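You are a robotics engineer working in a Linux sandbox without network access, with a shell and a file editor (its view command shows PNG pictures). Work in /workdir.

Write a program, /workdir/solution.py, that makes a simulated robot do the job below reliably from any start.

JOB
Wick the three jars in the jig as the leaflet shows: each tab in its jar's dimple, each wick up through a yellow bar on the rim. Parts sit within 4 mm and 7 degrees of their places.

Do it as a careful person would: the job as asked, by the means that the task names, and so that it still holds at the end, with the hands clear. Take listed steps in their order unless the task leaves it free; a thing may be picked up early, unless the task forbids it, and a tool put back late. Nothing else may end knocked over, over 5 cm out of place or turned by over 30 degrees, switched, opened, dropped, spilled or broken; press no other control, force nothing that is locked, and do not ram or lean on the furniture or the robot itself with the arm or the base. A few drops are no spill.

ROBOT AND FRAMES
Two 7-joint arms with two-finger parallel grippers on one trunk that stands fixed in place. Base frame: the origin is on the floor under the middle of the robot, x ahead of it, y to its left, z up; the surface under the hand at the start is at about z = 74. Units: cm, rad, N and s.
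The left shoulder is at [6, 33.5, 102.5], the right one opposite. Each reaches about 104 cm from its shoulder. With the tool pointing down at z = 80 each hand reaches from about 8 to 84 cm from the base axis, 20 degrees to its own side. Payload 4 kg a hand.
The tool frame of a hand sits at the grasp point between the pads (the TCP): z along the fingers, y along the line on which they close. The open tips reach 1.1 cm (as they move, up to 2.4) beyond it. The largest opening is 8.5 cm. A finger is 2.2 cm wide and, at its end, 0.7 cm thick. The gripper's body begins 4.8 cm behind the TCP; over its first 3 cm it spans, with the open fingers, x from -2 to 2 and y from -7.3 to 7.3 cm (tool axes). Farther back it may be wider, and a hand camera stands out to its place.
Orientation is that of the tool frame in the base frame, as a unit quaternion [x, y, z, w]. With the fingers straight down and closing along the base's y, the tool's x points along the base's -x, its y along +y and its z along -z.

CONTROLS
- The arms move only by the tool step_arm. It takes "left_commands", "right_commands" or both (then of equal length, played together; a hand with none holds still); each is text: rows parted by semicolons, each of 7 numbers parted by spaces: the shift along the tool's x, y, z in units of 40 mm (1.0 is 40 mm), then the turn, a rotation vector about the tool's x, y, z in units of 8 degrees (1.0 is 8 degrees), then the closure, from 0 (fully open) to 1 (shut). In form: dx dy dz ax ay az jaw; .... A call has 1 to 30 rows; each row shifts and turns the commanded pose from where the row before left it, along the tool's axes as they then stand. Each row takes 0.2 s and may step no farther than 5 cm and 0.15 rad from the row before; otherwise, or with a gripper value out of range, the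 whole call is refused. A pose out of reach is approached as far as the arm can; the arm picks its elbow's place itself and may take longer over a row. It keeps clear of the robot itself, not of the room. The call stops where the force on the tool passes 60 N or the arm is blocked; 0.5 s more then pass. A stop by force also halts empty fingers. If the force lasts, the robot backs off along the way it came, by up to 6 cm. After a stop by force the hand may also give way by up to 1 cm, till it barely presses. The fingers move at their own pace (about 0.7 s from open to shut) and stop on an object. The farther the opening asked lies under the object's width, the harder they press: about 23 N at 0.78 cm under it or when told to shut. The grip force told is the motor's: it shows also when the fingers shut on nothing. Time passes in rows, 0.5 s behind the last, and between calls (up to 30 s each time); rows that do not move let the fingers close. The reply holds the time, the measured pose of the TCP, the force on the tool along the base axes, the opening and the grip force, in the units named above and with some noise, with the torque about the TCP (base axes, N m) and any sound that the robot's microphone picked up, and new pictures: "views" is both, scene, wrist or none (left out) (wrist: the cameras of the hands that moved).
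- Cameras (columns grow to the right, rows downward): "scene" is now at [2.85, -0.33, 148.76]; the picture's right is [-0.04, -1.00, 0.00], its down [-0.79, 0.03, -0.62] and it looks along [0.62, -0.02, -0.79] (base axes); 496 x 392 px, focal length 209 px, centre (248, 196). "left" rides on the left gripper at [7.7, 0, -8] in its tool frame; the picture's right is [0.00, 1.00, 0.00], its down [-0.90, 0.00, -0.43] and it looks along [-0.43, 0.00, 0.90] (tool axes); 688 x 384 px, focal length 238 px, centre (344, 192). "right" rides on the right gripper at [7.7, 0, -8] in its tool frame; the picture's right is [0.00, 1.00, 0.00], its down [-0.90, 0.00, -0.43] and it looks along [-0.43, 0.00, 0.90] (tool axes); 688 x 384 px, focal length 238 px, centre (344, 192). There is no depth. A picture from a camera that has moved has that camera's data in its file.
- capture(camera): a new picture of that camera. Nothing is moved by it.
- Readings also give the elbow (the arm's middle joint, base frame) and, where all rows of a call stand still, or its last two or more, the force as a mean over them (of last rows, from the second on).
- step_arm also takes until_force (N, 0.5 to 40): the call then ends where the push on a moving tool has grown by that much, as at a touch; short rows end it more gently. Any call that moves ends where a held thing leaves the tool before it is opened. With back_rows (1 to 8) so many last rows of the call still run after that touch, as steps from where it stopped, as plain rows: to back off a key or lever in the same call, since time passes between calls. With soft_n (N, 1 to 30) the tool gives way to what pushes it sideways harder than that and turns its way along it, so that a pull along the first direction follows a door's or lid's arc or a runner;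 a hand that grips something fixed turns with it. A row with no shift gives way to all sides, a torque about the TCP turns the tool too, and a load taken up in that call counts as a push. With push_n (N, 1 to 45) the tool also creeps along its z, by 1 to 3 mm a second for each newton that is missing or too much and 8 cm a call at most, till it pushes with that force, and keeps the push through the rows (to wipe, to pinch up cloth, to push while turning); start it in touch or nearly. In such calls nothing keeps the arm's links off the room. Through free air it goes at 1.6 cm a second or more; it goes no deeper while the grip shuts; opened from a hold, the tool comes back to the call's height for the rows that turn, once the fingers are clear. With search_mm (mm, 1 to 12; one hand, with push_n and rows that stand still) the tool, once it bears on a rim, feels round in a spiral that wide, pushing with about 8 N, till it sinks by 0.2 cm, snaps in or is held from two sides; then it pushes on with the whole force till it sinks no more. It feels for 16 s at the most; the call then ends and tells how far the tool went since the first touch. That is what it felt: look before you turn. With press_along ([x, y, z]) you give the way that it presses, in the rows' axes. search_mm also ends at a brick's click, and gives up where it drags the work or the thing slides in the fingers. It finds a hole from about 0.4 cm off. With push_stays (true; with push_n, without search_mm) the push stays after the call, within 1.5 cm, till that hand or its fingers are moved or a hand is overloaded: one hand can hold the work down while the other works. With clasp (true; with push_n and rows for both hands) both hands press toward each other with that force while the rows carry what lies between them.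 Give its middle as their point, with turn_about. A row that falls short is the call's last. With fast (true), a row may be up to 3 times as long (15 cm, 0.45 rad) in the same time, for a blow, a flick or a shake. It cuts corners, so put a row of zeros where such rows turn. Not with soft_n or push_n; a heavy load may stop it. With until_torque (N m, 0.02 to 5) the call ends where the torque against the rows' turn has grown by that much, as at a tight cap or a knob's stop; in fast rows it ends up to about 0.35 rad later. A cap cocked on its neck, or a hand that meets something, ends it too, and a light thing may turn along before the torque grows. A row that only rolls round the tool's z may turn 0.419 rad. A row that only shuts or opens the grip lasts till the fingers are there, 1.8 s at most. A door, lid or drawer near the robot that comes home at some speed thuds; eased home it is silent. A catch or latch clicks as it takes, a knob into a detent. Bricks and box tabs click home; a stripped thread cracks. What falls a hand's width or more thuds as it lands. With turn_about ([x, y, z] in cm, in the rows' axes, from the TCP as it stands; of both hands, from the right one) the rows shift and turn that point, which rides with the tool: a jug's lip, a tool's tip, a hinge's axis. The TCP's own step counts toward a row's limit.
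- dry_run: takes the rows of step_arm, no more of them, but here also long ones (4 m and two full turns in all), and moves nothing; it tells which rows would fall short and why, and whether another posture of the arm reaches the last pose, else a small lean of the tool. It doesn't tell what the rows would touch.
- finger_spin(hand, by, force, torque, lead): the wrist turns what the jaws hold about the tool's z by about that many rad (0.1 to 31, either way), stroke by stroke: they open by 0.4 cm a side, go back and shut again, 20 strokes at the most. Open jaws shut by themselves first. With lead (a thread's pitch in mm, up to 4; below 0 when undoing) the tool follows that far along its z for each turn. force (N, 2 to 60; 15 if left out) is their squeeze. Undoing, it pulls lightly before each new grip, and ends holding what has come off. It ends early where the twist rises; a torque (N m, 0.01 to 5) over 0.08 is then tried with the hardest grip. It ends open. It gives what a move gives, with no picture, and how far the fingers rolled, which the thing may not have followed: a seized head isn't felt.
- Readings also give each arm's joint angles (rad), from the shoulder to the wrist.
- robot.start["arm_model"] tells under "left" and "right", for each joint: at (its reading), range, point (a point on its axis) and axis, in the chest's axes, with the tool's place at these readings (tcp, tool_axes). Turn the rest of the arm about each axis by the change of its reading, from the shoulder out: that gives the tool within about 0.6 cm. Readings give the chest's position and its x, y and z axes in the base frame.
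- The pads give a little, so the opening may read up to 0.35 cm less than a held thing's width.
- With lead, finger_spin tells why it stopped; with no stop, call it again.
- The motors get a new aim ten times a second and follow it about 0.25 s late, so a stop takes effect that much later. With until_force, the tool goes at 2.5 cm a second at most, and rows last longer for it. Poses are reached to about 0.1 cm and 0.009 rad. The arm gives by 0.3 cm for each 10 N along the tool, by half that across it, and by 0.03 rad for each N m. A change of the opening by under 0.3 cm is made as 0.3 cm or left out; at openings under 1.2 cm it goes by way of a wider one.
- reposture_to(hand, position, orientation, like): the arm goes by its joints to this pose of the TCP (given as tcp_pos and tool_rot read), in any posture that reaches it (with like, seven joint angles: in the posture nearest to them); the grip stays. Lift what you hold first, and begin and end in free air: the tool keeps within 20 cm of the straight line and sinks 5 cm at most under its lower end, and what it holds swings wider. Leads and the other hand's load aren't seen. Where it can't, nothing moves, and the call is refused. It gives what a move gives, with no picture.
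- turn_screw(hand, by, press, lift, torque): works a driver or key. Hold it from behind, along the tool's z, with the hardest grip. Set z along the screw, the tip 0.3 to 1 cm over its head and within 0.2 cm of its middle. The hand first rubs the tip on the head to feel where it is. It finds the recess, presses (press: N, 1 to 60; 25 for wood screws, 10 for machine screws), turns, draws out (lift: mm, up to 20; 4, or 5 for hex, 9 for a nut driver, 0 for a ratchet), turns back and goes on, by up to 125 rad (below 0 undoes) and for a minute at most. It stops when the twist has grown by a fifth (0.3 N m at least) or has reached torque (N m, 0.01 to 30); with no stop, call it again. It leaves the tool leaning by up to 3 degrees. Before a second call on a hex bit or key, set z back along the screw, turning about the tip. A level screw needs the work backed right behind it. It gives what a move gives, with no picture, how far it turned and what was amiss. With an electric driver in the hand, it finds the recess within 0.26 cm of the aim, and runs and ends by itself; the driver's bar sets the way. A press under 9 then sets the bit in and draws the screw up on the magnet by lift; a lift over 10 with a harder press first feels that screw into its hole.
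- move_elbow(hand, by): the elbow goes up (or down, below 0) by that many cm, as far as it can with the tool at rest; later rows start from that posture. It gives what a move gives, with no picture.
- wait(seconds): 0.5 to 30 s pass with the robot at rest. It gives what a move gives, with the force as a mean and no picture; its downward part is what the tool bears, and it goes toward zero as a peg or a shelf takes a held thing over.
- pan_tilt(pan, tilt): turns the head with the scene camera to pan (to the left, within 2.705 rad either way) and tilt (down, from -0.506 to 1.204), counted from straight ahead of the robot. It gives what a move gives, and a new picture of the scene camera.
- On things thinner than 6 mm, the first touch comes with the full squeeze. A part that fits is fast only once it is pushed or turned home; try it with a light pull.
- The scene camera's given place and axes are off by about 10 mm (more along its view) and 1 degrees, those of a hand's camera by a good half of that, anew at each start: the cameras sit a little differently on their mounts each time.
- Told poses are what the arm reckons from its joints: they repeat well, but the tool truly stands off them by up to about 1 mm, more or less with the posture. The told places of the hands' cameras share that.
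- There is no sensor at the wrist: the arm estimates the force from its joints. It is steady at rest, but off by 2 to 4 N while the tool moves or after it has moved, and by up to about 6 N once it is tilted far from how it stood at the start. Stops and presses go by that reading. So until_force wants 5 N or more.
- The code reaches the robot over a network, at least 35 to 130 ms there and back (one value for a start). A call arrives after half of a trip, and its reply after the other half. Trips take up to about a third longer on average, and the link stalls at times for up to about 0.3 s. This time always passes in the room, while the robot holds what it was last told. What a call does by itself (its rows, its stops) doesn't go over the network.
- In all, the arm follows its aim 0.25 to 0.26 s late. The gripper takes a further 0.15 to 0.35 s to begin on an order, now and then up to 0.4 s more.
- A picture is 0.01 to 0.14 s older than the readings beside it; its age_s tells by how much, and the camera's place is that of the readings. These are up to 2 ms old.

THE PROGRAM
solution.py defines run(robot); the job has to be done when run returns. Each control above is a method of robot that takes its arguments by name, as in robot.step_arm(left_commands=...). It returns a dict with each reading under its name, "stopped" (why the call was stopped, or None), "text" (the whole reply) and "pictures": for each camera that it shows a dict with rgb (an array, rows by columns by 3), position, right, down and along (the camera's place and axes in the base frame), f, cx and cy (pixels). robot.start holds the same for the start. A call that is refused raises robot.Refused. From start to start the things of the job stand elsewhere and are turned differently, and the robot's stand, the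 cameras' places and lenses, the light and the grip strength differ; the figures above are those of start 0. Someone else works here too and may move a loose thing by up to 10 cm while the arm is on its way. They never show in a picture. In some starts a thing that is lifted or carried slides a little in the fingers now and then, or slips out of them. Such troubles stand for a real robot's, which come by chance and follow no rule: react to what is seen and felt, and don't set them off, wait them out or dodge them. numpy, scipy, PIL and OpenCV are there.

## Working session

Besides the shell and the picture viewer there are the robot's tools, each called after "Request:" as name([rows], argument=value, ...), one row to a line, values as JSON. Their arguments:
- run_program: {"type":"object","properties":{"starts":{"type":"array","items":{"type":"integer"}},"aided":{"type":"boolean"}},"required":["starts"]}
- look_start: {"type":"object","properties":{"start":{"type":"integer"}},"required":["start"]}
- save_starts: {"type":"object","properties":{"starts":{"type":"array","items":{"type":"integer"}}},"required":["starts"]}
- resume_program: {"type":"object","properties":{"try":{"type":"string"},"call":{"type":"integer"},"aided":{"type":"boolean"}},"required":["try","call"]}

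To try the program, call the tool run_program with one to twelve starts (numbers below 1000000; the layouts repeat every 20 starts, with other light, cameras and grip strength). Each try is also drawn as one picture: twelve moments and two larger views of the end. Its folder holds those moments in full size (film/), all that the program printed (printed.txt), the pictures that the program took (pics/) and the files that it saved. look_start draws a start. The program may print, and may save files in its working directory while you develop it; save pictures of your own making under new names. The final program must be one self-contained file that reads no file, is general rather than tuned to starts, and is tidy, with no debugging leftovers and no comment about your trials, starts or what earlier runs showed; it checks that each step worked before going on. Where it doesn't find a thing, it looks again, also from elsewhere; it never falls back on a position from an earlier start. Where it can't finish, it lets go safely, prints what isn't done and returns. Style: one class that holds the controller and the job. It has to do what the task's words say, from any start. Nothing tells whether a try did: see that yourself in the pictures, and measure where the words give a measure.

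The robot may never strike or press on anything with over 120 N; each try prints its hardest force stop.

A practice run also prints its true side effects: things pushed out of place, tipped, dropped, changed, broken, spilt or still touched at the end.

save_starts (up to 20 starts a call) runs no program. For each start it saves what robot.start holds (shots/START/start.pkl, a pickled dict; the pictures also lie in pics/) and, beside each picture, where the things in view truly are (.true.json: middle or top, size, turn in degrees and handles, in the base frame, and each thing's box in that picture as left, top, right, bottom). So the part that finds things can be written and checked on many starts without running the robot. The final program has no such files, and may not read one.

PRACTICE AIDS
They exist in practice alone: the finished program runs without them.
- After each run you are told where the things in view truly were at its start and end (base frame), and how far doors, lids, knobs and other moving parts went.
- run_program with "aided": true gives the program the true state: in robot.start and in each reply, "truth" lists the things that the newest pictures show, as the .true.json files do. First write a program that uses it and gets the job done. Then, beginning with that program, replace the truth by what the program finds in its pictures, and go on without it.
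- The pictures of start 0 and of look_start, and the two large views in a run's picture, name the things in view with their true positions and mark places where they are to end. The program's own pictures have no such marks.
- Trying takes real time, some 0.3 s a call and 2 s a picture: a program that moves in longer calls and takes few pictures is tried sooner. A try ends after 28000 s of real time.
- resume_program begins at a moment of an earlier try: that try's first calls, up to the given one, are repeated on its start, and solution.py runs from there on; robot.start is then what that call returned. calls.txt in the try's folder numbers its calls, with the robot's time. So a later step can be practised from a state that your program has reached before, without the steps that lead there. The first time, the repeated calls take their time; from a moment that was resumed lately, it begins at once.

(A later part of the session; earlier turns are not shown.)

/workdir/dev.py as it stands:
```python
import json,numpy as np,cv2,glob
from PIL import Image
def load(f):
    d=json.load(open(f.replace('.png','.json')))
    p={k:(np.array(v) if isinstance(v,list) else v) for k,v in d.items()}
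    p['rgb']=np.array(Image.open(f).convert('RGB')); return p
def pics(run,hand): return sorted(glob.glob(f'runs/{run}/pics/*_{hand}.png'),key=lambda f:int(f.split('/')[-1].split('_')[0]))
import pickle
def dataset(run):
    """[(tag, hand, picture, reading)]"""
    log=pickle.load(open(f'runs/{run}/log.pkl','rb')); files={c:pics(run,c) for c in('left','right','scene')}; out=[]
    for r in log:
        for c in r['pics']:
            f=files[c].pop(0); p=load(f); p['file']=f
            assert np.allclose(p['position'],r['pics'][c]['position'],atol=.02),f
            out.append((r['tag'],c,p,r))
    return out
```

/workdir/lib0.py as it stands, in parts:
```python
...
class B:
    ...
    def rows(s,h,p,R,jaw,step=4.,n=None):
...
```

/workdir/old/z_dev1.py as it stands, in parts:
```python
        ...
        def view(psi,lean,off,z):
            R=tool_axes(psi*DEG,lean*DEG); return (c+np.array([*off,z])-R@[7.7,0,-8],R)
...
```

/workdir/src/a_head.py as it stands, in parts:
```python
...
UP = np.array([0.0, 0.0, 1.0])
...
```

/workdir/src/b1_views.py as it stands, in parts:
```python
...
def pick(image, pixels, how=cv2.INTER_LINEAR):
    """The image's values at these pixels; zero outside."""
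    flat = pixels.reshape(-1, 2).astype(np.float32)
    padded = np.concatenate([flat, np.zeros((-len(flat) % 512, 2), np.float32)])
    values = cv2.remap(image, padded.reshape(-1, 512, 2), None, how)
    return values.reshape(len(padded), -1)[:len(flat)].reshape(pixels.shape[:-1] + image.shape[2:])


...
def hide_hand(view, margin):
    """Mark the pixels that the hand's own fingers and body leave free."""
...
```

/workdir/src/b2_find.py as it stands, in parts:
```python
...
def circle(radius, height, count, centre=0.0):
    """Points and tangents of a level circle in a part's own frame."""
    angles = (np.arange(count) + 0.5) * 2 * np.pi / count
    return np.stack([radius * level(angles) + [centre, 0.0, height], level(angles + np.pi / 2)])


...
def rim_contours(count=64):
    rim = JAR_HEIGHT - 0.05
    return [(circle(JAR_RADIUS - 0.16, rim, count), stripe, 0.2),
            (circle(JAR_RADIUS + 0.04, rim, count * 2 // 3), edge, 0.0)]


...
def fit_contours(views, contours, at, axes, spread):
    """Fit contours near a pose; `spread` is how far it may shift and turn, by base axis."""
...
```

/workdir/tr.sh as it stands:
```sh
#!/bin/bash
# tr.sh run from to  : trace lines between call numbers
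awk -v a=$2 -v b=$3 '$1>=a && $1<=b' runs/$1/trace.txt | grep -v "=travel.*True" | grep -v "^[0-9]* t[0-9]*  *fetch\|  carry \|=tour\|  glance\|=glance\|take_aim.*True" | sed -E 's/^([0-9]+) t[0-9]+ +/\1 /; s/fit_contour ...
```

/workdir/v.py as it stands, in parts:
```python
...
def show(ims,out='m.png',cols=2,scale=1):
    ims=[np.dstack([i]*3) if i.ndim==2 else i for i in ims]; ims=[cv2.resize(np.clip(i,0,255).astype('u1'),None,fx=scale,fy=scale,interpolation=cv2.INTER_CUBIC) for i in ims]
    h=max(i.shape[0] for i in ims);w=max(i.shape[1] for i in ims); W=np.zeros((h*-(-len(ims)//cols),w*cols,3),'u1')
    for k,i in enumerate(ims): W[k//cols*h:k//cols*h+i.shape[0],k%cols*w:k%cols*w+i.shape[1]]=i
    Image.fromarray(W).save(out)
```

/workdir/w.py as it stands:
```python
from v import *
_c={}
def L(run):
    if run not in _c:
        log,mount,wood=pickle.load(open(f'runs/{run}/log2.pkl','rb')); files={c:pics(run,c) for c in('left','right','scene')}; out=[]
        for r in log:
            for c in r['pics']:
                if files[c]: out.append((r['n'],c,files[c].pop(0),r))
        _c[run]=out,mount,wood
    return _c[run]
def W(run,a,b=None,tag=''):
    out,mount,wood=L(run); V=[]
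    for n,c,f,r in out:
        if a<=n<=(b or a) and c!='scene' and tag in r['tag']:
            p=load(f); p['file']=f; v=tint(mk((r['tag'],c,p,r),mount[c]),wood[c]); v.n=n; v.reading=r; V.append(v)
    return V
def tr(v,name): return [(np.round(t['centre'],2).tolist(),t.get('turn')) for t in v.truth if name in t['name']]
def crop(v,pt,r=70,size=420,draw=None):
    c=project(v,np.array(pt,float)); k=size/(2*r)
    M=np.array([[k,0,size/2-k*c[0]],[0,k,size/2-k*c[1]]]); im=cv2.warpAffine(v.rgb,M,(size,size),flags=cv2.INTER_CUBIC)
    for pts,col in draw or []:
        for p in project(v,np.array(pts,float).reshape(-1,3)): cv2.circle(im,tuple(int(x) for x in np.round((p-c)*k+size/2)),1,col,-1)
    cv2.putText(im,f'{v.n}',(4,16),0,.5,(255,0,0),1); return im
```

```bash
cd /workdir && python ok.py '011_*' '015_*' && ls runs && sed -n 1,200p runs/011_start5/calls.txt | cut -c1-170 | sed -n 60,135p
```

```text
011_start10 jar xy0.18 z0.0 t0 | wick xy0.18 z0.1 t2 | bar xy0.24 z0.0 t0 y1 | 
011_start12 jar xy0.07 z0.0 t0 | wick xy0.13 z0.0 t1 | bar xy0.22 z0.0 t0 y0 | jar tray 97..103 by [ -4.4 -13.1   0. ]; jar jig 103..105 by [-1.8 -3.8 20. ]
011_start14 jar xy0.14 z0.0 t0 | wick xy0.14 z0.0 t1 | bar xy0.22 z0.0 t0 y0 | 
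011_start15 jar xy0.15 z0.0 t0 | wick xy0.22 z0.1 t2 | bar xy0.32 z0.0 t0 y3 | jar jig 79..81 by [-0.5 -4.2 20. ]
011_start16 jar xy0.10 z0.0 t0 | wick xy0.10 z0.0 t0 | bar xy0.14 z0.0 t0 y0 | 
011_start18 jar xy0.10 z0.0 t0 | wick xy0.22 z0.0 t1 | bar xy0.32 z0.0 t0 y0 | 
011_start19 jar xy0.14 z0.0 t0 | wick xy0.22 z0.0 t1 | bar xy0.32 z0.0 t0 y0 | 
011_start5 jar xy0.12 z0.0 t0 | wick xy0.12 z0.0 t1 | bar xy0.22 z0.0 t0 y2 | jar tray 123..129 by [-0.3 -6.3  2. ]; jar jig 129..131 by [ -0.4  -4.3 340. ]
011_start6 jar xy0.12 z0.0 t0 | wick xy0.21 z0.0 t0 | bar xy0.21 z0.0 t0 y1 | 
011_start8 jar xy0.10 z0.0 t0 | wick xy0.10 z0.0 t0 | bar xy0.17 z0.0 t0 y1 | 
015_start100 jar xy0.12 z0.0 t0 | wick xy0.20 z0.0 t0 | bar xy0.20 z0.0 t0 y0 | 
015_start101 jar xy0.13 z0.0 t0 | wick xy9.00 z9.0 t99 | bar xy9.00 z9.0 t99 y99 | 
015_start102 jar xy0.12 z0.0 t0 | wick xy0.20 z0.0 t0 | bar xy0.22 z0.0 t0 y1 | 
015_start103 jar xy0.15 z0.0 t0 | wick xy0.28 z0.1 t2 | bar xy0.42 z0.0 t0 y0 | 
015_start108 jar xy0.15 z0.0 t0 | wick xy0.34 z0.1 t2 | bar xy0.44 z0.0 t0 y1 | 
015_start117 jar xy9.00 z9.0 t99 | wick xy9.00 z9.0 t99 | bar xy9.00 z9.0 t99 y99 | jar tray 46..52 by [ -4.4 -12.1  22. ]; jar jig 52..54 by [ 2.1 -4.2 19. ]
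002_start1
003_start0
004_start0
005_start0
006_start0
007_start1
007_start11
007_start2
007_start3
007_start4
007_start9
008_start1
009_start13
009_start17
009_start5
009_start6
009_start7
009_start8
010_start13
010_start17
010_start7
010_start8
011_start10
011_start12
011_start14
011_start15
011_start16
011_start18
011_start19
011_start5
011_start6
011_start8
012_start14
013_start14
014_start100
014_start101
014_start102
014_start103
014_start104
014_start106
015_start100
015_start101
015_start102
015_start103
015_start108
015_start117
016_start5
60 126.5 s step_arm
61 127.6 s step_arm
62 128.8 s step_arm
63 129.8 s step_arm
64 131.2 s step_arm
65 132.2 s step_arm
66 135.8 s reposture_to
67 136.7 s step_arm
68 137.9 s step_arm
69 138.9 s step_arm
70 139.9 s step_arm
71 141.1 s step_arm
72 142.2 s step_arm
73 145.3 s reposture_to
74 146.2 s step_arm
75 151.3 s reposture_to
76 152.3 s step_arm
77 154.1 s reposture_to
78 155.1 s step_arm
79 160.6 s reposture_to
80 161.6 s step_arm
81 162.4 s step_arm
82 167.0 s reposture_to
83 167.9 s step_arm
84 169.4 s step_arm
85 174.3 s reposture_to
86 175.3 s step_arm
87 177.5 s reposture_to
88 178.5 s step_arm
89 180.6 s reposture_to
90 181.6 s step_arm
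91 185.2 s reposture_to
92 186.2 s step_arm
93 187.2 s step_arm
94 188.2 s step_arm
95 189.1 s step_arm
96 191.5 s step_arm
97 192.5 s step_arm
98 193.3 s step_arm
99 195.2 s step_arm
100 195.9 s step_arm
101 197.7 s step_arm
102 198.5 s step_arm
103 199.5 s step_arm
104 200.8 s step_arm
105 201.8 s step_arm
106 202.6 s step_arm
107 203.6 s step_arm
108 204.4 s step_arm
109 206.7 s step_arm
110 208.1 s step_arm
111 209.4 s step_arm
112 210.6 s step_arm
113 211.8 s step_arm
114 212.8 s step_arm
115 214.2 s step_arm
116 215.1 s step_arm
117 218.8 s reposture_to
118 219.7 s step_arm
119 221.1 s step_arm
120 222.1 s step_arm
121 223.1 s step_arm
122 225.5 s step_arm
123 226.5 s step_arm
124 227.3 s step_arm
125 229.3 s step_arm
126 230.1 s step_arm
127 232.2 s step_arm
128 233.0 s step_arm
129 234.0 s step_arm
130 235.4 s step_arm
131 236.4 s step_arm
132 237.4 s step_arm
133 239.6 s step_arm
134 243.6 s step_arm
135 244.8 s step_arm
```

```bash
cd /workdir && ./tr.sh 011_start5 116 150 200; cat runs/011_start5/printed.txt | head -30; ls runs/016_start5; cat runs/016_start5/printed.txt | head -40; tail -25 solution.py
```

```text
116 =fc ([59.07 4.32 74.00] <t0.0y2.8> 0.67)
116 =fc ([58.95 4.33 75.20] <t0.1y-27.2> 0.66)
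116 =jar_is_seated slot0 True
116 =carry True
116 =tackle True
116 tackle jar slot1
116 =plan_seating left jar[65.83 36.07 74.40]t0y0 slot1 plan(w5.6 A30 l25 B3 l25 to[67.56 4.73 75.20] c0.0/0.6)
118 =fc ([65.87 36.13 74.40] 0.77)
121 =fc ([65.87 36.17 74.40] 0.79)
123 =fc ([65.90 36.13 74.40] 0.78)
125 =fetch True
129 =fc ([67.07 14.99 77.60] <t0.0y-18.4> 0.56)
130 lower_into slot1
131 =fc ([67.85 4.88 77.60] <t0.0y-27.2> 0.40)
131 =fc ([58.95 4.30 74.00] <t0.0y2.8> 0.30)
131 !=take_aim slot1 False
131 !=lower_into False
131 !put_down
137 !search left jar [48.84 16.02 78.99]
137 tour left [48.84 16.02 74.00]
149 scan jar #5 [48.84 16.02 74.00]
149 =find_upright ([49.03 16.07 74.00] 0.59) ([50.46 2.94 76.00] 0.56) ([59.18 -0.78 74.00] 0.53) ([57.76 1.39 76.60] 0.43) ([64.90 -0.56 74.00] 0.38)
149 =note jar jar[49.03 16.07 74.00]t0y0
149 !=carry False
149 !=tackle False
149 inspect left
149 tour left [59.07 4.32 74.00] #3
70 t140   !=fetch False
71 t141   !search left jar [64.91 29.84 77.30]
83 t168  !=carry False
83 t168 !=tackle False
131 t236    !=take_aim slot1 False
131 t236   !=lower_into False
131 t236   !put_down
137 t248   !search left jar [48.84 16.02 78.99]
149 t276  !=carry False
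149 t276 !=tackle False
calls.txt
film
film.png
pics
printed.txt
solution.py
[48.74, 16.01, 80.9] [-1.6, 0.2, 0.7] 5.51 stopped in row 17 (left hand): the force on the tool changed by as much as was asked; the commanded pose now lies on the row's line, as far along as the tool got time: 243.6
left_tcp_pos: [48.74, 16.01, 80.9]
left_tool_rot: [0.977, 0.022, 0.214, -0.006]
left_ft_force: [-1.6, 0.2, 0.7]
left_torque: [0.03, -0.05, -0.1]
left_finger_gap: 5.51
left_grasp_force: 38.9
left_joint angles: [0.845, 0.59, 0.426, 2.192, -0.003, 0.035, -0.569]
left_elbow: [22.11, 15.7, 13
stopped in row 2 (left hand): the force on the tool changed by as much as was asked; the commanded pose now lies on the row's line, as far along as the tool got [48.75, 16.0, 80.91] [-1.1, 0.0, -0.1] [[50.5, 2.6, 78.1], [49.0, 16.0, 76.9], [58.6, 0.0, 78.1]]
stopped in row 2 (left hand): the force on the tool changed by as much as was asked; the commanded pose now lies on the row's line, as far along as the tool got [48.74, 16.01, 80.9] [-1.5, -0.5, 0.6] [[50.5, 2.6, 78.1], [49.0, 16.0, 76.9], [58.6, 0.0, 78.1]]
def run(robot):
    s=robot.start; print(s['left_tcp_pos'],s['left_ft_force'],s['left_finger_gap'],s['stopped'],s['text'][:300])
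    import numpy as np
    from scipy.spatial.transform import Rotation as R
    A=R.from_quat(s['left_tool_rot']).as_matrix(); d=A.T@[0,0,-.4]/4
    for i in range(2):
        r=robot.step_arm(left_commands='; '.join([f'{d[0]} {d[1]} {d[2]} 0 0 0 {1-4.8/8.5}']*10),until_force=5,views='wrist'); print(r['stopped'],r['left_tcp_pos'],r['left_ft_force'],[t['centre'] for t in r['truth'] if t['name']=='candle jar'])
```

```bash
cd /workdir && cat > t30.py <<'EOF'
import pickle,numpy as np,sys
for run,a,b in (('011_start5',118,140),('011_start12',92,112),('011_start15',68,88),('015_start117',42,60)):
    log=pickle.load(open(f'runs/{run}/log2.pkl','rb'))[0]
    print(run)
    for r in log:
        if a<=r['n']<=b:
            p=np.array(r['left_tcp_pos']); T=r.get('truth') or []
            js=[t for t in T if t['name']=='candle jar']; j=min(js,key=lambda t:np.linalg.norm(t['centre']-p),default=None)
            o={t['name']:(t['centre'],t['yaw']) for t in T if t['name'] in('jar tray','jar jig')}
            print(r['n'],r['tag'],np.round(p,1),'F',r['left_ft_force'],'gap',r['left_finger_gap'],r['left_grasp_force'],'jar',j and (np.round(j['centre']-p,1),j['tilt']),o)
EOF
python t30.py
```

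```text
011_start5
118 carry/fetch [65.8 36.  91.5] F [-1.8, 0.2, -0.6] gap 8.53 0.0 jar (array([ -0. ,   0.1, -14.2]), 0) {'jar jig': ([59.0, 4.3, 75.3], -177.0), 'jar tray': ([69.1, 30.5, 74.6], -89.0)}
121 carry/fetch [65.9 36.1 83.7] F [-1.1, 0.6, -0.2] gap 7.64 0.2 jar (array([-0.1,  0. , -6.4]), 0) {'jar jig': ([59.0, 4.3, 75.3], -177.0), 'jar tray': ([69.1, 30.5, 74.6], -89.0)}
123 carry/fetch [65.9 36.2 79.2] F [-1.5, 0.9, -0.6] gap 7.64 0.1 jar (array([-0.1, -0.1, -1.9]), 0) {'jar jig': ([59.0, 4.3, 75.3], -177.0), 'jar tray': ([69.1, 30.5, 74.6], -89.0)}
129 tackle/carry [67.  14.9 82.4] F [-0.8, 1.6, -3.0] gap 5.51 39.2 jar (array([ 0.2,  0. , -4. ]), 0) {'jar jig': ([59.0, 4.3, 75.3], -177.0), 'jar tray': ([68.8, 24.2, 74.6], -87.0)}
131 lower_into/take_aim [67.6  4.9 82.3] F [-0.9, 3.4, -1.7] gap 5.51 38.7 jar (array([ 0.3, -0. , -3.9]), 1) {'jar jig': ([58.6, 0.0, 75.3], 163.0), 'jar tray': ([68.8, 24.2, 74.6], -87.0)}
140 search/tour [45.3 16.  95.5] F [-1.6, 0.6, -1.1] gap 8.53 0.1 jar (array([  3.7,   0.1, -18.6]), 0) {'jar jig': ([58.6, 0.0, 75.3], 163.0), 'jar tray': ([68.8, 24.2, 74.6], -87.0)}
011_start12
92 carry/fetch [60.3 36.1 91.5] F [-1.3, 0.4, 1.1] gap 8.48 0.1 jar (array([ -0. ,   0.1, -14.2]), 0) {'jar jig': ([56.7, -6.0, 75.3], -32.0), 'jar tray': ([63.2, 30.3, 74.6], -96.0)}
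95 carry/fetch [60.5 36.2 83.7] F [-0.3, -0.1, 0.1] gap 7.59 0.1 jar (array([-0.2, -0. , -6.4]), 0) {'jar jig': ([56.7, -6.0, 75.3], -32.0), 'jar tray': ([63.2, 30.3, 74.6], -96.0)}
97 carry/fetch [60.5 36.2 79.2] F [-0.4, 0.4, 0.6] gap 7.59 0.0 jar (array([-0.2,  0. , -1.9]), 0) {'jar jig': ([56.7, -6.0, 75.3], -32.0), 'jar tray': ([63.2, 30.3, 74.6], -96.0)}
103 tackle/carry [52.6  8.8 82.4] F [-2.2, 0.7, 0.4] gap 5.56 25.6 jar (array([ 0.5, -0.1, -3.9]), 0) {'jar jig': ([56.7, -6.0, 75.3], -32.0), 'jar tray': ([58.8, 17.2, 74.6], -96.0)}
105 lower_into/take_aim [49.6 -1.3 82.4] F [-0.8, 5.2, 1.6] gap 5.56 25.8 jar (array([ 0.1,  0.1, -3.9]), 11) {'jar jig': ([54.9, -9.8, 75.3], -12.0), 'jar tray': ([58.8, 17.2, 74.6], -96.0)}
011_start15
68 carry/fetch [44.8 27.8 91.5] F [-0.1, 0.2, 0.4] gap 8.53 0.2 jar (array([ -0.2,   0. , -14.6]), 0) {'jar jig': ([56.5, -4.3, 75.3], -13.0), 'jar tray': ([58.5, 29.6, 74.6], -87.0)}
71 carry/fetch [44.7 27.8 83.3] F [-0.3, -0.2, 0.5] gap 7.6 0.0 jar (array([-0.1, -0.1, -6.4]), 0) {'jar jig': ([56.5, -4.3, 75.3], -13.0), 'jar tray': ([58.5, 29.6, 74.6], -87.0)}
73 carry/fetch [44.7 28.  78.8] F [0.3, 0.1, 1.7] gap 7.6 0.1 jar (array([-0.1, -0.2, -1.9]), 0) {'jar jig': ([56.5, -4.3, 75.3], -13.0), 'jar tray': ([58.5, 29.6, 74.6], -87.0)}
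79 tackle/carry [47.1  8.1 82.4] F [0.3, -0.7, -1.3] gap 5.33 19.3 jar (array([-0.4, -0.1, -3.5]), 24) {'jar jig': ([56.5, -4.3, 75.3], -13.0), 'jar tray': ([58.5, 29.6, 74.6], -87.0)}
81 lower_into/take_aim [48.3 -2.2 82.3] F [-0.4, 4.2, -1.8] gap 5.29 19.0 jar (array([-0.7,  0.3, -3.6]), 17) {'jar jig': ([56.0, -8.5, 75.3], 7.0), 'jar tray': ([58.5, 29.6, 74.6], -87.0)}
015_start117
44 carry/fetch [59.7 39.2 83.7] F [-1.6, -0.5, 1.1] gap 7.64 0.0 jar (array([-0.1, -0.1, -6.4]), 0) {'jar jig': ([63.4, 14.3, 75.3], 30.0), 'jar tray': ([63.8, 45.1, 74.6], -90.0)}
46 carry/fetch [59.7 39.2 79.2] F [0.0, -1.3, 0.1] gap 7.64 0.2 jar (array([-0.1, -0.1, -2. ]), 0) {'jar jig': ([63.4, 14.3, 75.3], 30.0), 'jar tray': ([63.8, 45.1, 74.6], -90.0)}
52 tackle/carry [57.7 22.4 82.4] F [-1.6, -1.7, -1.2] gap 5.53 23.6 jar (array([-0.1,  0. , -3.4]), 1) {'jar jig': ([63.4, 14.3, 75.3], 29.0), 'jar tray': ([59.4, 33.0, 74.6], -68.0)}
54 lower_into/take_aim [55.9 10.4 82.2] F [-5.7, 2.0, -1.1] gap 5.6 25.1 jar (array([ 0.2,  0.4, -3.4]), 13) {'jar jig': ([65.5, 10.1, 75.3], 48.0), 'jar tray': ([59.4, 33.0, 74.6], -68.0)}
```

```bash
cd /workdir && cat > t31.py <<'EOF'
# relative pose of the held thing at successive looks
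import pickle,numpy as np,sys,glob
from scipy.spatial.transform import Rotation as R
K={'jar':'candle jar','wick':'tabbed wick','bar':'centring bar'}
for run in sorted(sum((glob.glob(f'runs/{a}') for a in sys.argv[1:]),[])):
    log=pickle.load(open(f'{run}/log2.pkl','rb'))[0]; rows=[]; cur=None
    for r in log:
        h=[c for c in r['pics'] if c!='scene']
        if len(h)!=1 or not r.get('truth'): continue
        h=h[0]; p=np.array(r[h+'_tcp_pos']); g=r[h+'_finger_gap']; A=R.from_quat(r[h+'_tool_rot']).as_matrix()
        T=[t for t in r['truth'] if t['name'] in K.values()]
        if not T: continue
        if r['tag'].endswith('fetch'):
            t=min(T,key=lambda t:np.linalg.norm(t['centre']-p)); cur=dict(name=t['name'],rel=A.T@(t['centre']-p),tilt=t['tilt'],t=r['time'],out=[],n=r['n']); 
            if rows and not rows[-1]['out']: rows.pop()
            rows.append(cur)
        elif cur and r[h+'_grasp_force']>10:
            T=[t for t in T if t['name']==cur['name']]
            if not T: continue
            t=min(T,key=lambda t:np.linalg.norm(A.T@(t['centre']-p)-cur['rel'])); d=A@(A.T@(t['centre']-p)-cur['rel'])
            cur['out'].append((r['time']-cur['t'],d[2],np.linalg.norm(d[:2]),t['tilt']))
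    print(run[5:],' | '.join(f"{c['name'].split()[1]}{c['n']} "+' '.join(f'{a:.0f}s:{b:.1f}/{x:.1f}/{t}' for a,b,x,t in c['out']) for c in rows if c['out'] and c['tilt']<10 and max(max(abs(o[1]),o[2],o[3]/10) for o in c['out'])>.25))
EOF
python t31.py '009_*' '010_*' '011_*' '014_*' '015_*'; grep -c "left the tool" runs/0{09,10,11}_*/trace.txt | tr '\n' ' '; grep -h -B3 "left the tool" runs/0{09,10,11}_*/trace.txt | cut -c1-150 | head -60
```

```text
009_start13 wick160 4s:0.0/0.3/0 8s:0.1/0.3/0 11s:0.1/0.3/0
009_start17 wick248 4s:0.0/0.1/0 8s:0.0/0.1/0 12s:0.0/0.1/0 16s:0.0/0.2/3 20s:-0.0/0.2/3 24s:-0.0/0.2/3 28s:-0.0/0.2/3 32s:0.0/0.2/3
009_start5 
009_start6 
009_start7 jar204 5s:-0.0/0.1/0 7s:-0.1/0.1/0 9s:-0.0/0.0/0 13s:-0.1/0.0/0 17s:-0.0/0.1/1 21s:-0.0/0.2/3 25s:-0.1/0.1/3 29s:-0.1/0.1/4 | jar350 5s:-0.0/0.2/0 7s:-0.1/0.2/0 9s:0.0/0.2/0 13s:-0.0/0.2/1 17s:-0.1/0.2/1 21s:0.0/0.2/2 25s:0.0/0.2/1 29s:-0.0/0.2/3 | jar405 4s:0.1/0.0/0 7s:0.0/0.1/1 9s:0.0/0.1/1 13s:0.1/0.1/2 16s:0.0/0.1/2 20s:0.1/0.0/2 24s:0.1/0.1/3 28s:0.1/0.1/3 | jar460 4s:-0.0/0.1/0 7s:0.0/0.2/0 9s:0.0/0.1/0 13s:-0.0/0.1/0 17s:0.0/0.2/1 21s:-0.0/0.1/2 24s:-0.0/0.2/3 28s:-0.0/0.1/3 | jar515 5s:-0.0/0.1/0 7s:0.0/0.1/0 9s:0.0/0.1/0 13s:-0.0/0.2/0 17s:0.0/0.1/0 21s:-0.1/0.1/1 24s:0.0/0.1/1 29s:0.0/0.2/4 | jar680 4s:-0.0/0.2/0 7s:-0.0/0.1/1 9s:0.0/0.1/1 13s:-0.1/0.1/2 17s:-0.0/0.2/3 21s:-0.1/0.2/3 25s:-0.0/0.1/3 29s:-0.0/0.2/4
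009_start8 
010_start13 
010_start17 
010_start7 
010_start8 
011_start10 
011_start12 jar97 8s:-2.0/0.6/0 10s:-2.0/0.2/11
011_start14 
011_start15 jar73 7s:-1.5/0.2/24 9s:-1.6/0.6/17
011_start16 
011_start18 
011_start19 jar99 8s:-0.5/0.0/3 11s:-0.5/0.0/3 13s:-0.5/0.0/3
011_start5 jar123 8s:-2.1/0.3/0 10s:-2.0/0.4/1
011_start6 
011_start8 
014_start100 
014_start101 
014_start102 jar147 8s:-0.4/0.1/3 10s:-0.3/0.0/3 12s:-0.4/0.1/3
014_start103 
014_start104 jar97 8s:-0.0/0.3/0 10s:-0.0/0.2/0 12s:-0.0/0.2/0 | bar387 9s:0.1/0.1/0 12s:0.1/0.3/0 14s:0.1/0.3/0 16s:0.1/0.3/0
014_start106 
015_start100 
015_start101 
015_start102 
015_start103 
015_start108 
015_start117 jar46 9s:-1.4/0.1/1 12s:-1.5/0.5/13
runs/009_start13/trace.txt:0 runs/009_start17/trace.txt:0 runs/009_start5/trace.txt:2 runs/009_start6/trace.txt:0 runs/009_start7/trace.txt:0 runs/009_start8/trace.txt:0 runs/010_start13/trace.txt:0 runs/010_start17/trace.txt:0 runs/010_start7/trace.txt:0 runs/010_start8/trace.txt:0 runs/011_start10/trace.txt:0 runs/011_start12/trace.txt:0 runs/011_start14/trace.txt:0 runs/011_start15/trace.txt:0 runs/011_start16/trace.txt:0 runs/011_start18/trace.txt:0 runs/011_start19/trace.txt:0 runs/011_start5/trace.txt:0 runs/011_start6/trace.txt:1 runs/011_start8/trace.txt:0 91 t170    =fit_contours ([74.22 30.14 74.40] <t0.0y0.0> 0.79)
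93 t173   =fetch True
95 t175   =fit_contours ([74.12 29.99 82.01] <t0.0y0.0> 0.83)
96 t175   !STOP step_arm stopped in row 10 (left hand): the held thing left the tool; the commanded pose 
--
358 t853    =fit_contours ([73.27 -20.06 74.40] <t0.0y0.0> 0.65)
360 t856    =fit_contours ([73.27 -20.08 74.40] <t0.0y0.0> 0.58)
362 t858   =fetch True
363 t858   !STOP step_arm stopped in row 3 (right hand): the held thing left the tool; the commanded pose 
--
181 t304    =fit_contours ([63.40 -34.01 74.40] <t0.0y0.0> 0.80)
183 t307    =fit_contours ([63.38 -33.99 74.40] <t0.0y0.0> 0.82)
185 t310   =fetch True
187 t310   !STOP step_arm stopped in row 1 (right hand): the held thing left the tool; the commanded pose 
```

```bash
cd /workdir && cat v.py | head -40 && cat > t32.py <<'EOF'
from w import *
import glob
from scipy.spatial.transform import Rotation as R
for run in sorted(sum((glob.glob(f'runs/{a}') for a in sys.argv[1:]),[])):
    run=run[5:]; out,mount,wood=L(run); rel=None; line_=[]
    for n,c,f,r in out:
        if c!='left' or not r.get('truth'): continue
        p=np.array(r['left_tcp_pos']); A=R.from_quat(r['left_tool_rot']).as_matrix()
        js=[t for t in r['truth'] if t['name']=='candle jar']
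        if not js: continue
        j=min(js,key=lambda t:np.linalg.norm(t['centre']-p))
        if r['tag'].endswith('fetch'):
            if np.linalg.norm(j['centre']-p)<2.5 and j['tilt']<5:
                v=W(run,n)[0]; at,_,s0=fit_contours([v],rim_contours(),np.array(j['centre'])-2.9*UP,np.eye(3),(.5,.5,0,0,0,0)); rel=A.T@(at-p); z0=j['centre'][2]-p[2]
                line_.append(f'\n  {n} s0={s0:.2f}:')
            else: rel=None
        elif rel is not None and r['left_grasp_force']>10 and r['left_finger_gap']>5:
            v=hide_hand(W(run,n)[0],2); at=p+A@rel
            S=[fit_contours([v],rim_contours(),at-d*UP,np.eye(3),(.3,.3,0,0,0,0))[2] for d in (0,.4,.8,1.2,1.6,2.0)]
            line_.append(f"[{z0-(j['centre'][2]-p[2]):.1f} t{j['tilt']} "+' '.join(f'{int(100*s)}' for s in S)+']')
    print(run,*line_); _c.clear() if '_c' in globals() else None
EOF
python t32.py '011_start[15][259]' '011_start5' '014_start10[24]' '015_start1*' 2>&1 | cut -c1-200
```

```text
import glob,pickle,os,time
from dev import *
exec(''.join(open(f).read() for f in ['src/a_head.py']+sorted(glob.glob('src/b*.py'))))
RUNS=['007_start%d'%s for s in (1,2,3,4,9,11)]
def tool(r,h): return np.array(r[h+'_tcp_pos']),Rotation.from_quat(r[h+'_tool_rot']).as_matrix()
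def mk(e,mount):
    t,h,p,r=e; v=make_view(p,mount,*( (tool(r,h),r[h+'_finger_gap']) if h!='scene' else ())); v.tag=t; v.hand=h; v.truth=r.get('truth'); v.file=p['file']; return v
def views(run,*tags):
    M=pickle.load(open('mounts.pkl','rb'))
    V=[mk(e,M.get((run,e[1]),np.zeros(6))) for e in dataset(run) if not tags or e[0] in ('start','survey') or any(t in e[0] for t in tags)]
    W={h:wood_colour([v for v in V if v.hand==h and v.tag==('start' if h=='scene' else 'survey')],74.) for h in (*HANDS,'scene')}
    return [tint(v,W[v.hand]) for v in V]
def T(V,name,upto=None):
    "truth of a named kind, gathered over views"
    out=[]
    for v in V:
        for t in v.truth:
            if t['name']==name and all(np.linalg.norm(np.subtract(t['centre'],u['centre']))>.5 for u in out): out.append(t)
    return out
def show(ims,out='m.png',cols=2,scale=1):
    ims=[np.dstack([i]*3) if i.ndim==2 else i for i in ims]; ims=[cv2.resize(np.clip(i,0,255).astype('u1'),None,fx=scale,fy=scale,interpolation=cv2.INTER_CUBIC) for i in ims]
    h=max(i.shape[0] for i in ims);w=max(i.shape[1] for i in ims); W=np.zeros((h*-(-len(ims)//cols),w*cols,3),'u1')
    for k,i in enumerate(ims): W[k//cols*h:k//cols*h+i.shape[0],k%cols*w:k%cols*w+i.shape[1]]=i
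    Image.fromarray(W).save(out)
Traceback (most recent call last):
  File "/workdir/t32.py", line 4, in <module>
    for run in sorted(sum((glob.glob(f'runs/{a}') for a in sys.argv[1:]),[])):
                                                           ^^^
NameError: name 'sys' is not defined. Did you forget to import 'sys'?
```

```bash
cd /workdir && sed -i 's/^import glob$/import glob,sys,w/; s/_c.clear() if .*/w._c.clear()/' t32.py && python t32.py '011_start1[259]' '011_start5' '014_start10[24]' '015_start1*' 2>&1 | cut -c1-200
```

```text
011_start12 
  46 s0=0.79: [0.0 t0 72 75 73 68 48 53] [0.0 t0 77 80 78 72 59 61] [0.1 t0 77 80 77 73 55 60] 
  72 s0=0.80: [0.0 t0 74 76 75 68 47 53] [0.0 t0 78 79 78 71 56 59] [-0.0 t0 77 76 78 72 57 59] 
  97 s0=0.80: [2.0 t0 50 65 69 73 74 79] [2.0 t11 35 36 35 55 56 73] 
  137 s0=0.65: [-0.1 t0 74 77 75 65 48 54] [0.0 t0 76 78 75 69 56 59] [0.0 t0 77 74 75 69 56 60]
011_start15 
  47 s0=0.75: [-0.0 t0 69 74 70 62 44 51] [0.0 t0 70 76 74 51 53 60] [-0.0 t0 71 76 74 52 54 60] 
  73 s0=0.67: [1.5 t24 46 52 53 51 50 49] [1.6 t17 59 59 58 51 54 40] 
  113 s0=0.61: [-0.1 t0 69 74 71 40 45 52] [-0.0 t0 71 74 71 50 54 57] [-0.0 t0 71 74 71 49 53 57] 
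  139 s0=0.76: [0.0 t0 68 75 71 64 44 49] [0.0 t0 70 76 72 50 56 59] [0.0 t0 68 76 72 51 55 57]
011_start19 
  47 s0=0.74: [-0.0 t1 65 63 57 51 46 46] [0.1 t1 64 60 58 56 52 52] [-0.0 t1 65 61 59 55 54 51] 
  73 s0=0.78: [0.0 t0 67 63 58 40 47 49] [-0.0 t0 62 63 57 47 49 52] [0.0 t0 63 62 57 46 50 53] 
  99 s0=0.78: [0.5 t3 63 66 66 63 41 45] [0.5 t3 64 72 76 73 70 54] [0.5 t3 66 72 76 72 71 55]
011_start5 
  46 s0=0.69: [-0.0 t0 75 73 74 43 51 55] [-0.0 t0 76 74 73 52 60 61] [-0.0 t0 77 74 74 52 59 61] 
  97 s0=0.79: [-0.0 t0 76 78 74 44 50 54] [-0.0 t0 78 80 75 53 60 62] [-0.0 t0 78 79 74 53 58 62] 
  123 s0=0.78: [2.1 t0 55 54 53 58 65 77] [2.0 t1 40 41 40 53 59 72] 
  163 s0=0.70: [-0.0 t0 76 73 74 52 57 59] [-0.0 t0 74 72 72 55 58 60] [-0.1 t0 75 73 73 50 58 60]
014_start102 
  46 s0=0.69: [-0.0 t0 74 74 75 45 47 52] [-0.0 t0 74 73 77 54 49 58] [-0.0 t0 73 73 76 54 58 57] 
  72 s0=0.80: [0.0 t0 77 79 74 68 53 56] 
  111 s0=0.74: 
  147 s0=0.79: [0.4 t3 68 74 69 72 50 52] [0.3 t3 68 76 71 74 51 54] [0.4 t3 69 76 70 74 51 54] 
  198 s0=0.70: [0.1 t0 76 78 72 65 52 56] [0.1 t0 74 76 70 55 58 59] [0.0 t0 75 77 71 51 55 57]
014_start104 
  46 s0=0.76: [0.0 t0 71 68 66 64 55 55] [-0.0 t0 69 69 67 63 56 58] [-0.0 t0 70 69 66 63 56 57] 
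  97 s0=0.77: [0.0 t0 72 68 67 65 54 57] [0.0 t0 71 68 66 47 55 58] [0.0 t0 71 68 65 48 53 56] 
  123 s0=0.78: [-0.0 t0 70 67 63 65 59 61] [0.0 t0 71 68 66 63 55 56] [0.0 t0 72 69 67 62 55 57]
015_start100 
  46 s0=0.74: [-0.0 t0 67 69 67 38 44 48] [-0.1 t0 73 72 71 45 54 56] [0.0 t0 72 71 71 44 51 53] 
  72 s0=0.76: [-0.0 t0 68 72 67 45 48 51] [-0.0 t0 71 71 71 66 50 55] [-0.1 t0 72 74 71 64 51 54] 
  98 s0=0.76: [0.0 t0 68 74 69 43 47 50] 
  137 s0=0.68: 
  190 s0=0.60: [-0.0 t0 64 70 66 61 40 48] [0.0 t0 69 71 69 66 50 56] [-0.0 t0 68 72 69 67 49 56]
015_start101 
  72 s0=0.70: [0.0 t0 64 59 54 52 43 45] 
  111 s0=0.68: [0.0 t0 68 64 60 53 47 50] [0.1 t0 73 71 69 66 54 56] [0.1 t0 73 69 69 65 55 56] 
  134 s0=0.73: [-0.0 t0 69 66 63 59 45 47] [-0.0 t0 74 69 69 65 55 56] [0.0 t0 74 69 69 65 55 57] 
  160 s0=0.72: [0.0 t0 63 59 56 53 45 46] [0.0 t0 62 60 58 57 50 49] [0.0 t0 63 60 58 57 50 49]
015_start102 
  46 s0=0.69: [0.1 t0 75 73 77 45 45 53] [0.1 t0 74 71 75 52 57 56] [0.0 t0 74 72 72 52 56 57] 
  72 s0=0.81: [0.0 t0 76 79 73 68 54 56] [-0.0 t0 76 78 74 53 57 60] [-0.0 t0 76 77 74 52 56 58] 
  98 s0=0.80: [0.0 t0 77 79 74 68 55 58] 
  137 s0=0.70: 
  196 s0=0.67: [-0.0 t0 76 73 72 65 51 55] [0.0 t0 74 76 70 55 58 59] [-0.0 t0 75 76 72 50 55 56]
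015_start103 
  46 s0=0.76: [-0.0 t0 68 68 60 54 48 49] [-0.0 t1 64 68 65 59 50 49] [0.0 t1 65 68 65 59 51 49] 
  72 s0=0.79: [0.0 t0 73 71 69 67 59 60] [0.0 t0 71 68 66 62 56 57] [0.0 t0 71 67 66 50 57 58] 
  98 s0=0.80: 
  134 s0=0.79: [-0.0 t0 74 72 68 50 58 60] [-0.0 t0 70 69 65 60 54 56] [0.0 t0 70 68 66 59 55 56]
015_start108 
  46 s0=0.79: [-0.0 t0 67 69 66 57 45 49] [0.0 t0 69 70 66 62 51 56] [0.0 t0 69 69 66 62 51 56] 
  72 s0=0.80: [-0.0 t0 71 70 67 61 51 52] [-0.0 t0 69 65 66 60 52 54] [-0.0 t0 69 65 65 59 51 54] 
  98 s0=0.80: [-0.0 t0 72 71 68 60 50 51] 
  137 s0=0.69: 
  173 s0=0.66: [0.0 t0 67 66 64 57 46 51] [-0.0 t0 68 68 67 60 51 54] [-0.0 t0 69 67 67 61 52 57]
015_start117 
  46 s0=0.79: [1.4 t1 44 58 70 71 75 71] [1.5 t13 38 39 50 57 66 66] 
  99 s0=0.66: [-0.0 t0 72 74 72 44 47 53] 
  159 s0=0.80: [0.1 t0 76 72 72 51 56 60] [-0.0 t0 75 71 71 48 54 59] [0.0 t0 74 74 71 62 55 60] 
  185 s0=0.79: [-0.0 t1 75 71 72 51 56 61] [-0.0 t0 74 74 72 55 59 62] [0.0 t0 74 74 71 54 55 60]
```

```bash
cd /workdir && cat > t33.py <<'EOF'
from w import *
ims=[]
for run,ns in (('011_start5',(103,129,131)),('011_start15',(53,79,81)),('015_start117',(105,52,54))):
    for n in ns:
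        V=W(run,n-1,n+1)
        v=min(V,key=lambda v:abs(v.n-n)); im=v.rgb[120:384,190:500].copy(); cv2.putText(im,f'{run} {v.n}',(4,16),0,.5,(255,0,0),1); ims.append(im)
show(ims,'m.png',3,1.5)
EOF
python t33.py
```

```text
(no output)
```

View /workdir/m.png

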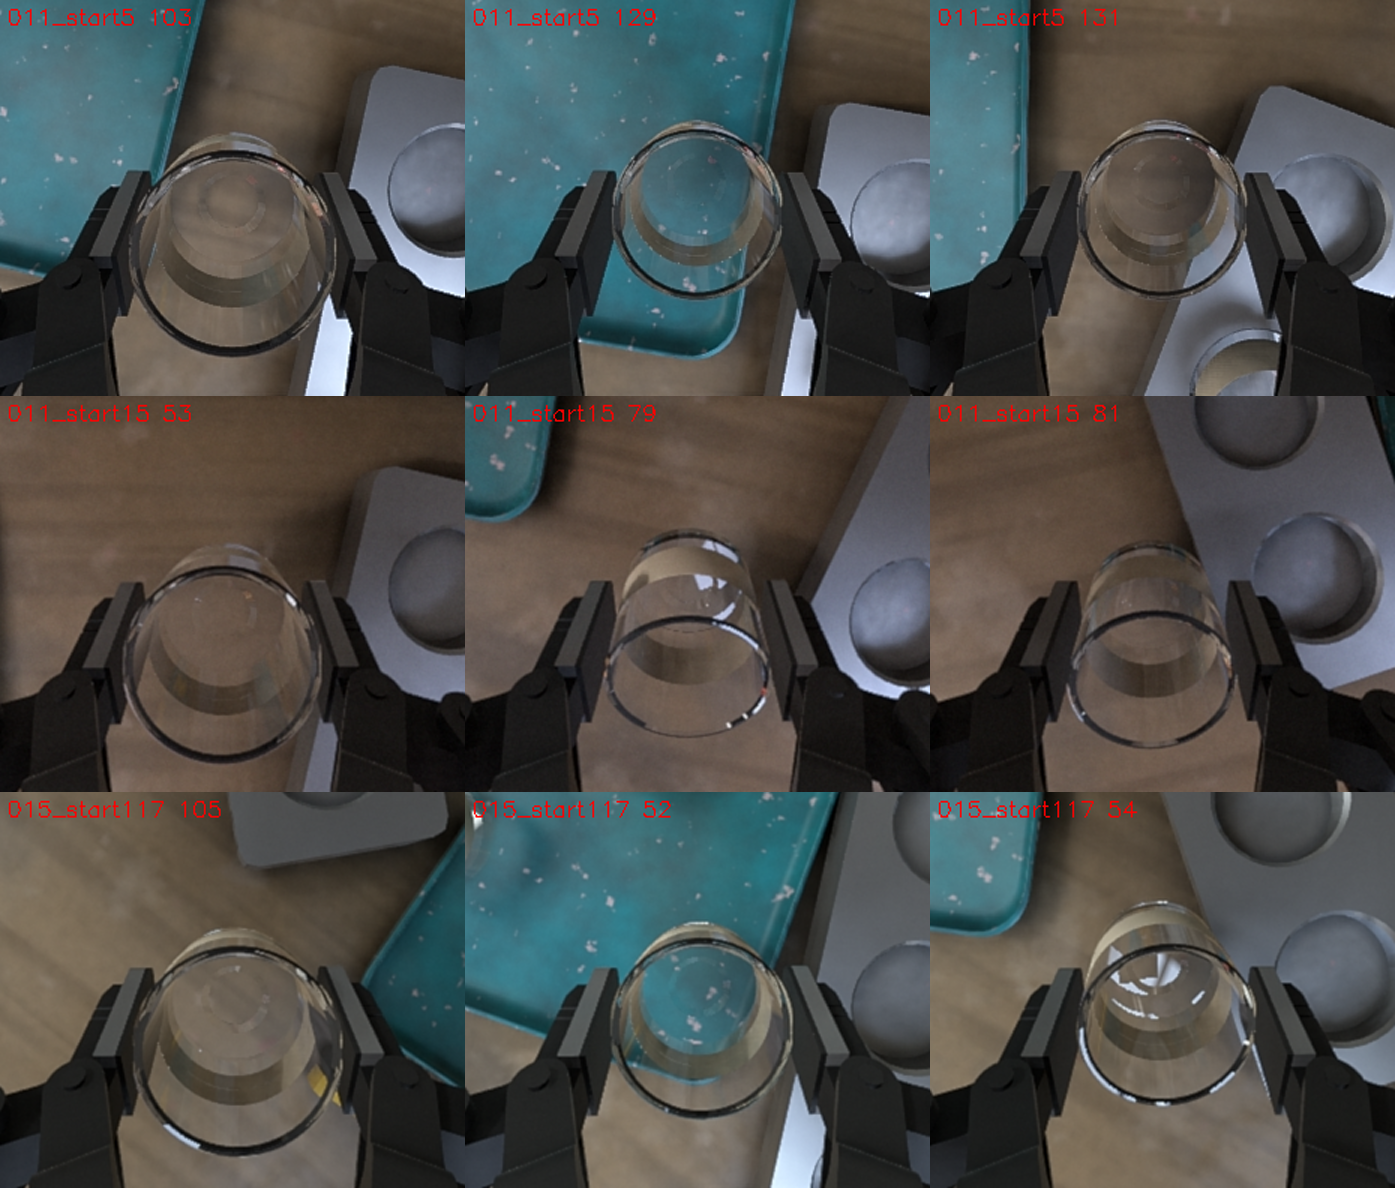

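```bash
cd /workdir && cat > t34.py <<'EOF'
from w import *
import glob,sys,w
from scipy.spatial.transform import Rotation as R
def dark_stripe(view,before,at,after):
    before,at,after=(pick(view.light,p) for p in (before,at,after))
    step=np.maximum(np.minimum(before,after)-at,0)
    return step/(step+0.15)
C=[(circle(JAR_RADIUS-0.13,JAR_HEIGHT-.05,64),dark_stripe,0.22)]
for run in sorted(sum((glob.glob(f'runs/{a}') for a in sys.argv[1:]),[])):
    run=run[5:]; out,mount,wood=L(run); rel=None; line_=[]
    for n,c,f,r in out:
        if c!='left' or not r.get('truth'): continue
        p=np.array(r['left_tcp_pos']); A=R.from_quat(r['left_tool_rot']).as_matrix()
        js=[t for t in r['truth'] if t['name']=='candle jar']
        if not js: continue
        j=min(js,key=lambda t:np.linalg.norm(t['centre']-p))
        if r['tag'].endswith('fetch'):
            if np.linalg.norm(j['centre']-p)<2.5 and j['tilt']<5:
                v=W(run,n)[0]; at,_,s0=fit_contours([v],rim_contours(),np.array(j['centre'])-2.9*UP,np.eye(3),(.5,.5,0,0,0,0)); rel=A.T@(at-p); z0=j['centre'][2]-p[2]
                line_.append(f'\n  {n}:')
            else: rel=None
        elif rel is not None and r['left_grasp_force']>10 and r['left_finger_gap']>5:
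            v=hide_hand(W(run,n)[0],2); at=p+A@rel
            S=[fit_contours([v],C,at-d*UP,np.eye(3),(.3,.3,0,0,0,0))[2] for d in (0,.4,.8,1.2,1.6,2.0)]
            line_.append(f"[{z0-(j['centre'][2]-p[2]):.1f} t{j['tilt']} "+' '.join(f'{int(100*s)}' for s in S)+']')
    print(run,*line_); w._c.clear()
EOF
python t34.py '011_start1[259]' '011_start5' '014_start10[24]' '015_start10[13]' '015_start117' 2>&1 | cut -c1-200
```

```text
011_start12 
  46: [0.0 t0 74 61 50 30 27 25] [0.0 t0 83 60 54 33 30 28] [0.1 t0 85 62 54 34 29 28] 
  72: [0.0 t0 79 55 50 30 28 24] [0.0 t0 83 59 54 33 30 27] [-0.0 t0 82 61 52 34 30 28] 
  97: [2.0 t0 7 13 16 17 37 25] [2.0 t11 7 7 8 7 11 57] 
  137: [-0.1 t0 82 54 49 31 29 27] [0.0 t0 82 60 50 33 30 28] [0.0 t0 81 61 50 35 31 28]
011_start15 
  47: [-0.0 t0 64 62 49 25 24 21] [0.0 t0 71 65 29 22 20 20] [-0.0 t0 73 65 28 22 20 21] 
  73: [1.5 t24 9 31 31 32 39 11] [1.6 t17 35 35 36 42 14 15] 
  113: [-0.1 t0 66 63 29 28 28 27] [-0.0 t0 70 67 29 27 25 24] [-0.0 t0 68 67 29 27 26 23] 
  139: [0.0 t0 61 67 49 27 25 25] [0.0 t0 69 66 28 25 24 24] [0.0 t0 67 65 27 26 25 23]
011_start19 
  47: [-0.0 t1 62 40 39 21 22 19] [0.1 t1 56 42 44 20 17 15] [-0.0 t1 55 42 43 17 16 16] 
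  73: [0.0 t0 55 39 37 21 20 19] [-0.0 t0 51 40 14 16 13 10] [0.0 t0 50 42 36 15 13 14] 
  99: [0.5 t3 32 34 52 24 18 15] [0.5 t3 49 59 73 30 25 23] [0.5 t3 48 52 74 31 24 24]
011_start5 
  46: [-0.0 t0 78 51 31 27 24 26] [-0.0 t0 83 51 28 25 23 21] [-0.0 t0 81 58 30 27 23 22] 
  97: [-0.0 t0 74 51 30 25 27 26] [-0.0 t0 83 59 31 28 26 25] [-0.0 t0 83 58 30 28 24 26] 
  123: [2.1 t0 25 25 28 29 36 55] [2.0 t1 21 23 24 23 25 65] 
  163: [-0.0 t0 84 49 33 32 28 25] [-0.0 t0 79 55 31 28 30 30] [-0.1 t0 82 55 29 26 23 22]
014_start102 
  46: [-0.0 t0 82 51 30 28 24 13] [-0.0 t0 79 52 25 26 22 12] [-0.0 t0 80 52 28 25 23 13] 
  72: [0.0 t0 71 47 56 29 27 25] 
  111: 
  147: [0.4 t3 46 67 54 28 27 26] [0.3 t3 47 77 62 28 27 26] [0.4 t3 47 77 63 29 29 25] 
  198: [0.1 t0 72 56 55 34 28 27] [0.1 t0 73 54 33 30 31 29] [0.0 t0 77 53 31 32 26 23]
014_start104 
  46: [0.0 t0 64 44 44 22 21 20] [-0.0 t0 73 46 27 26 23 21] [-0.0 t0 73 46 46 26 22 21] 
  97: [0.0 t0 65 44 42 23 22 21] [0.0 t0 71 46 31 24 22 19] [0.0 t0 71 48 27 25 22 20] 
  123: [-0.0 t0 64 42 44 22 21 19] [0.0 t0 72 49 45 26 21 20] [0.0 t0 72 46 44 24 20 20]
015_start101 
  72: [0.0 t0 40 38 34 10 9 10] 
  111: [0.0 t0 57 41 38 18 18 18] [0.1 t0 74 52 49 23 24 20] [0.1 t0 74 51 49 25 24 20] 
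  134: [-0.0 t0 65 47 47 21 20 18] [-0.0 t0 72 48 47 26 21 19] [0.0 t0 73 48 47 25 23 20] 
  160: [0.0 t0 40 38 39 36 9 9] [0.0 t0 50 40 38 34 13 12] [0.0 t0 52 39 40 33 13 11]
015_start103 
  46: [-0.0 t0 34 42 31 14 15 13] [-0.0 t1 47 50 42 16 15 19] [0.0 t1 47 50 37 15 14 20] 
  72: [0.0 t0 65 50 46 23 22 22] [0.0 t0 63 49 48 21 19 21] [0.0 t0 61 51 49 21 19 23] 
  98: 
  134: [-0.0 t0 66 48 24 24 20 19] [-0.0 t0 60 50 46 20 18 22] [0.0 t0 56 51 46 20 20 24]
015_start117 
  46: [1.4 t1 29 29 38 54 66 45] [1.5 t13 33 33 35 33 45 45] 
  99: [-0.0 t0 81 50 29 26 24 23] 
  159: [0.1 t0 67 57 27 22 22 18] [-0.0 t0 73 52 47 27 21 22] [0.0 t0 70 58 47 27 24 22] 
  185: [-0.0 t1 71 50 27 25 23 22] [-0.0 t0 79 50 48 26 25 26] [0.0 t0 79 51 49 28 29 21]
```

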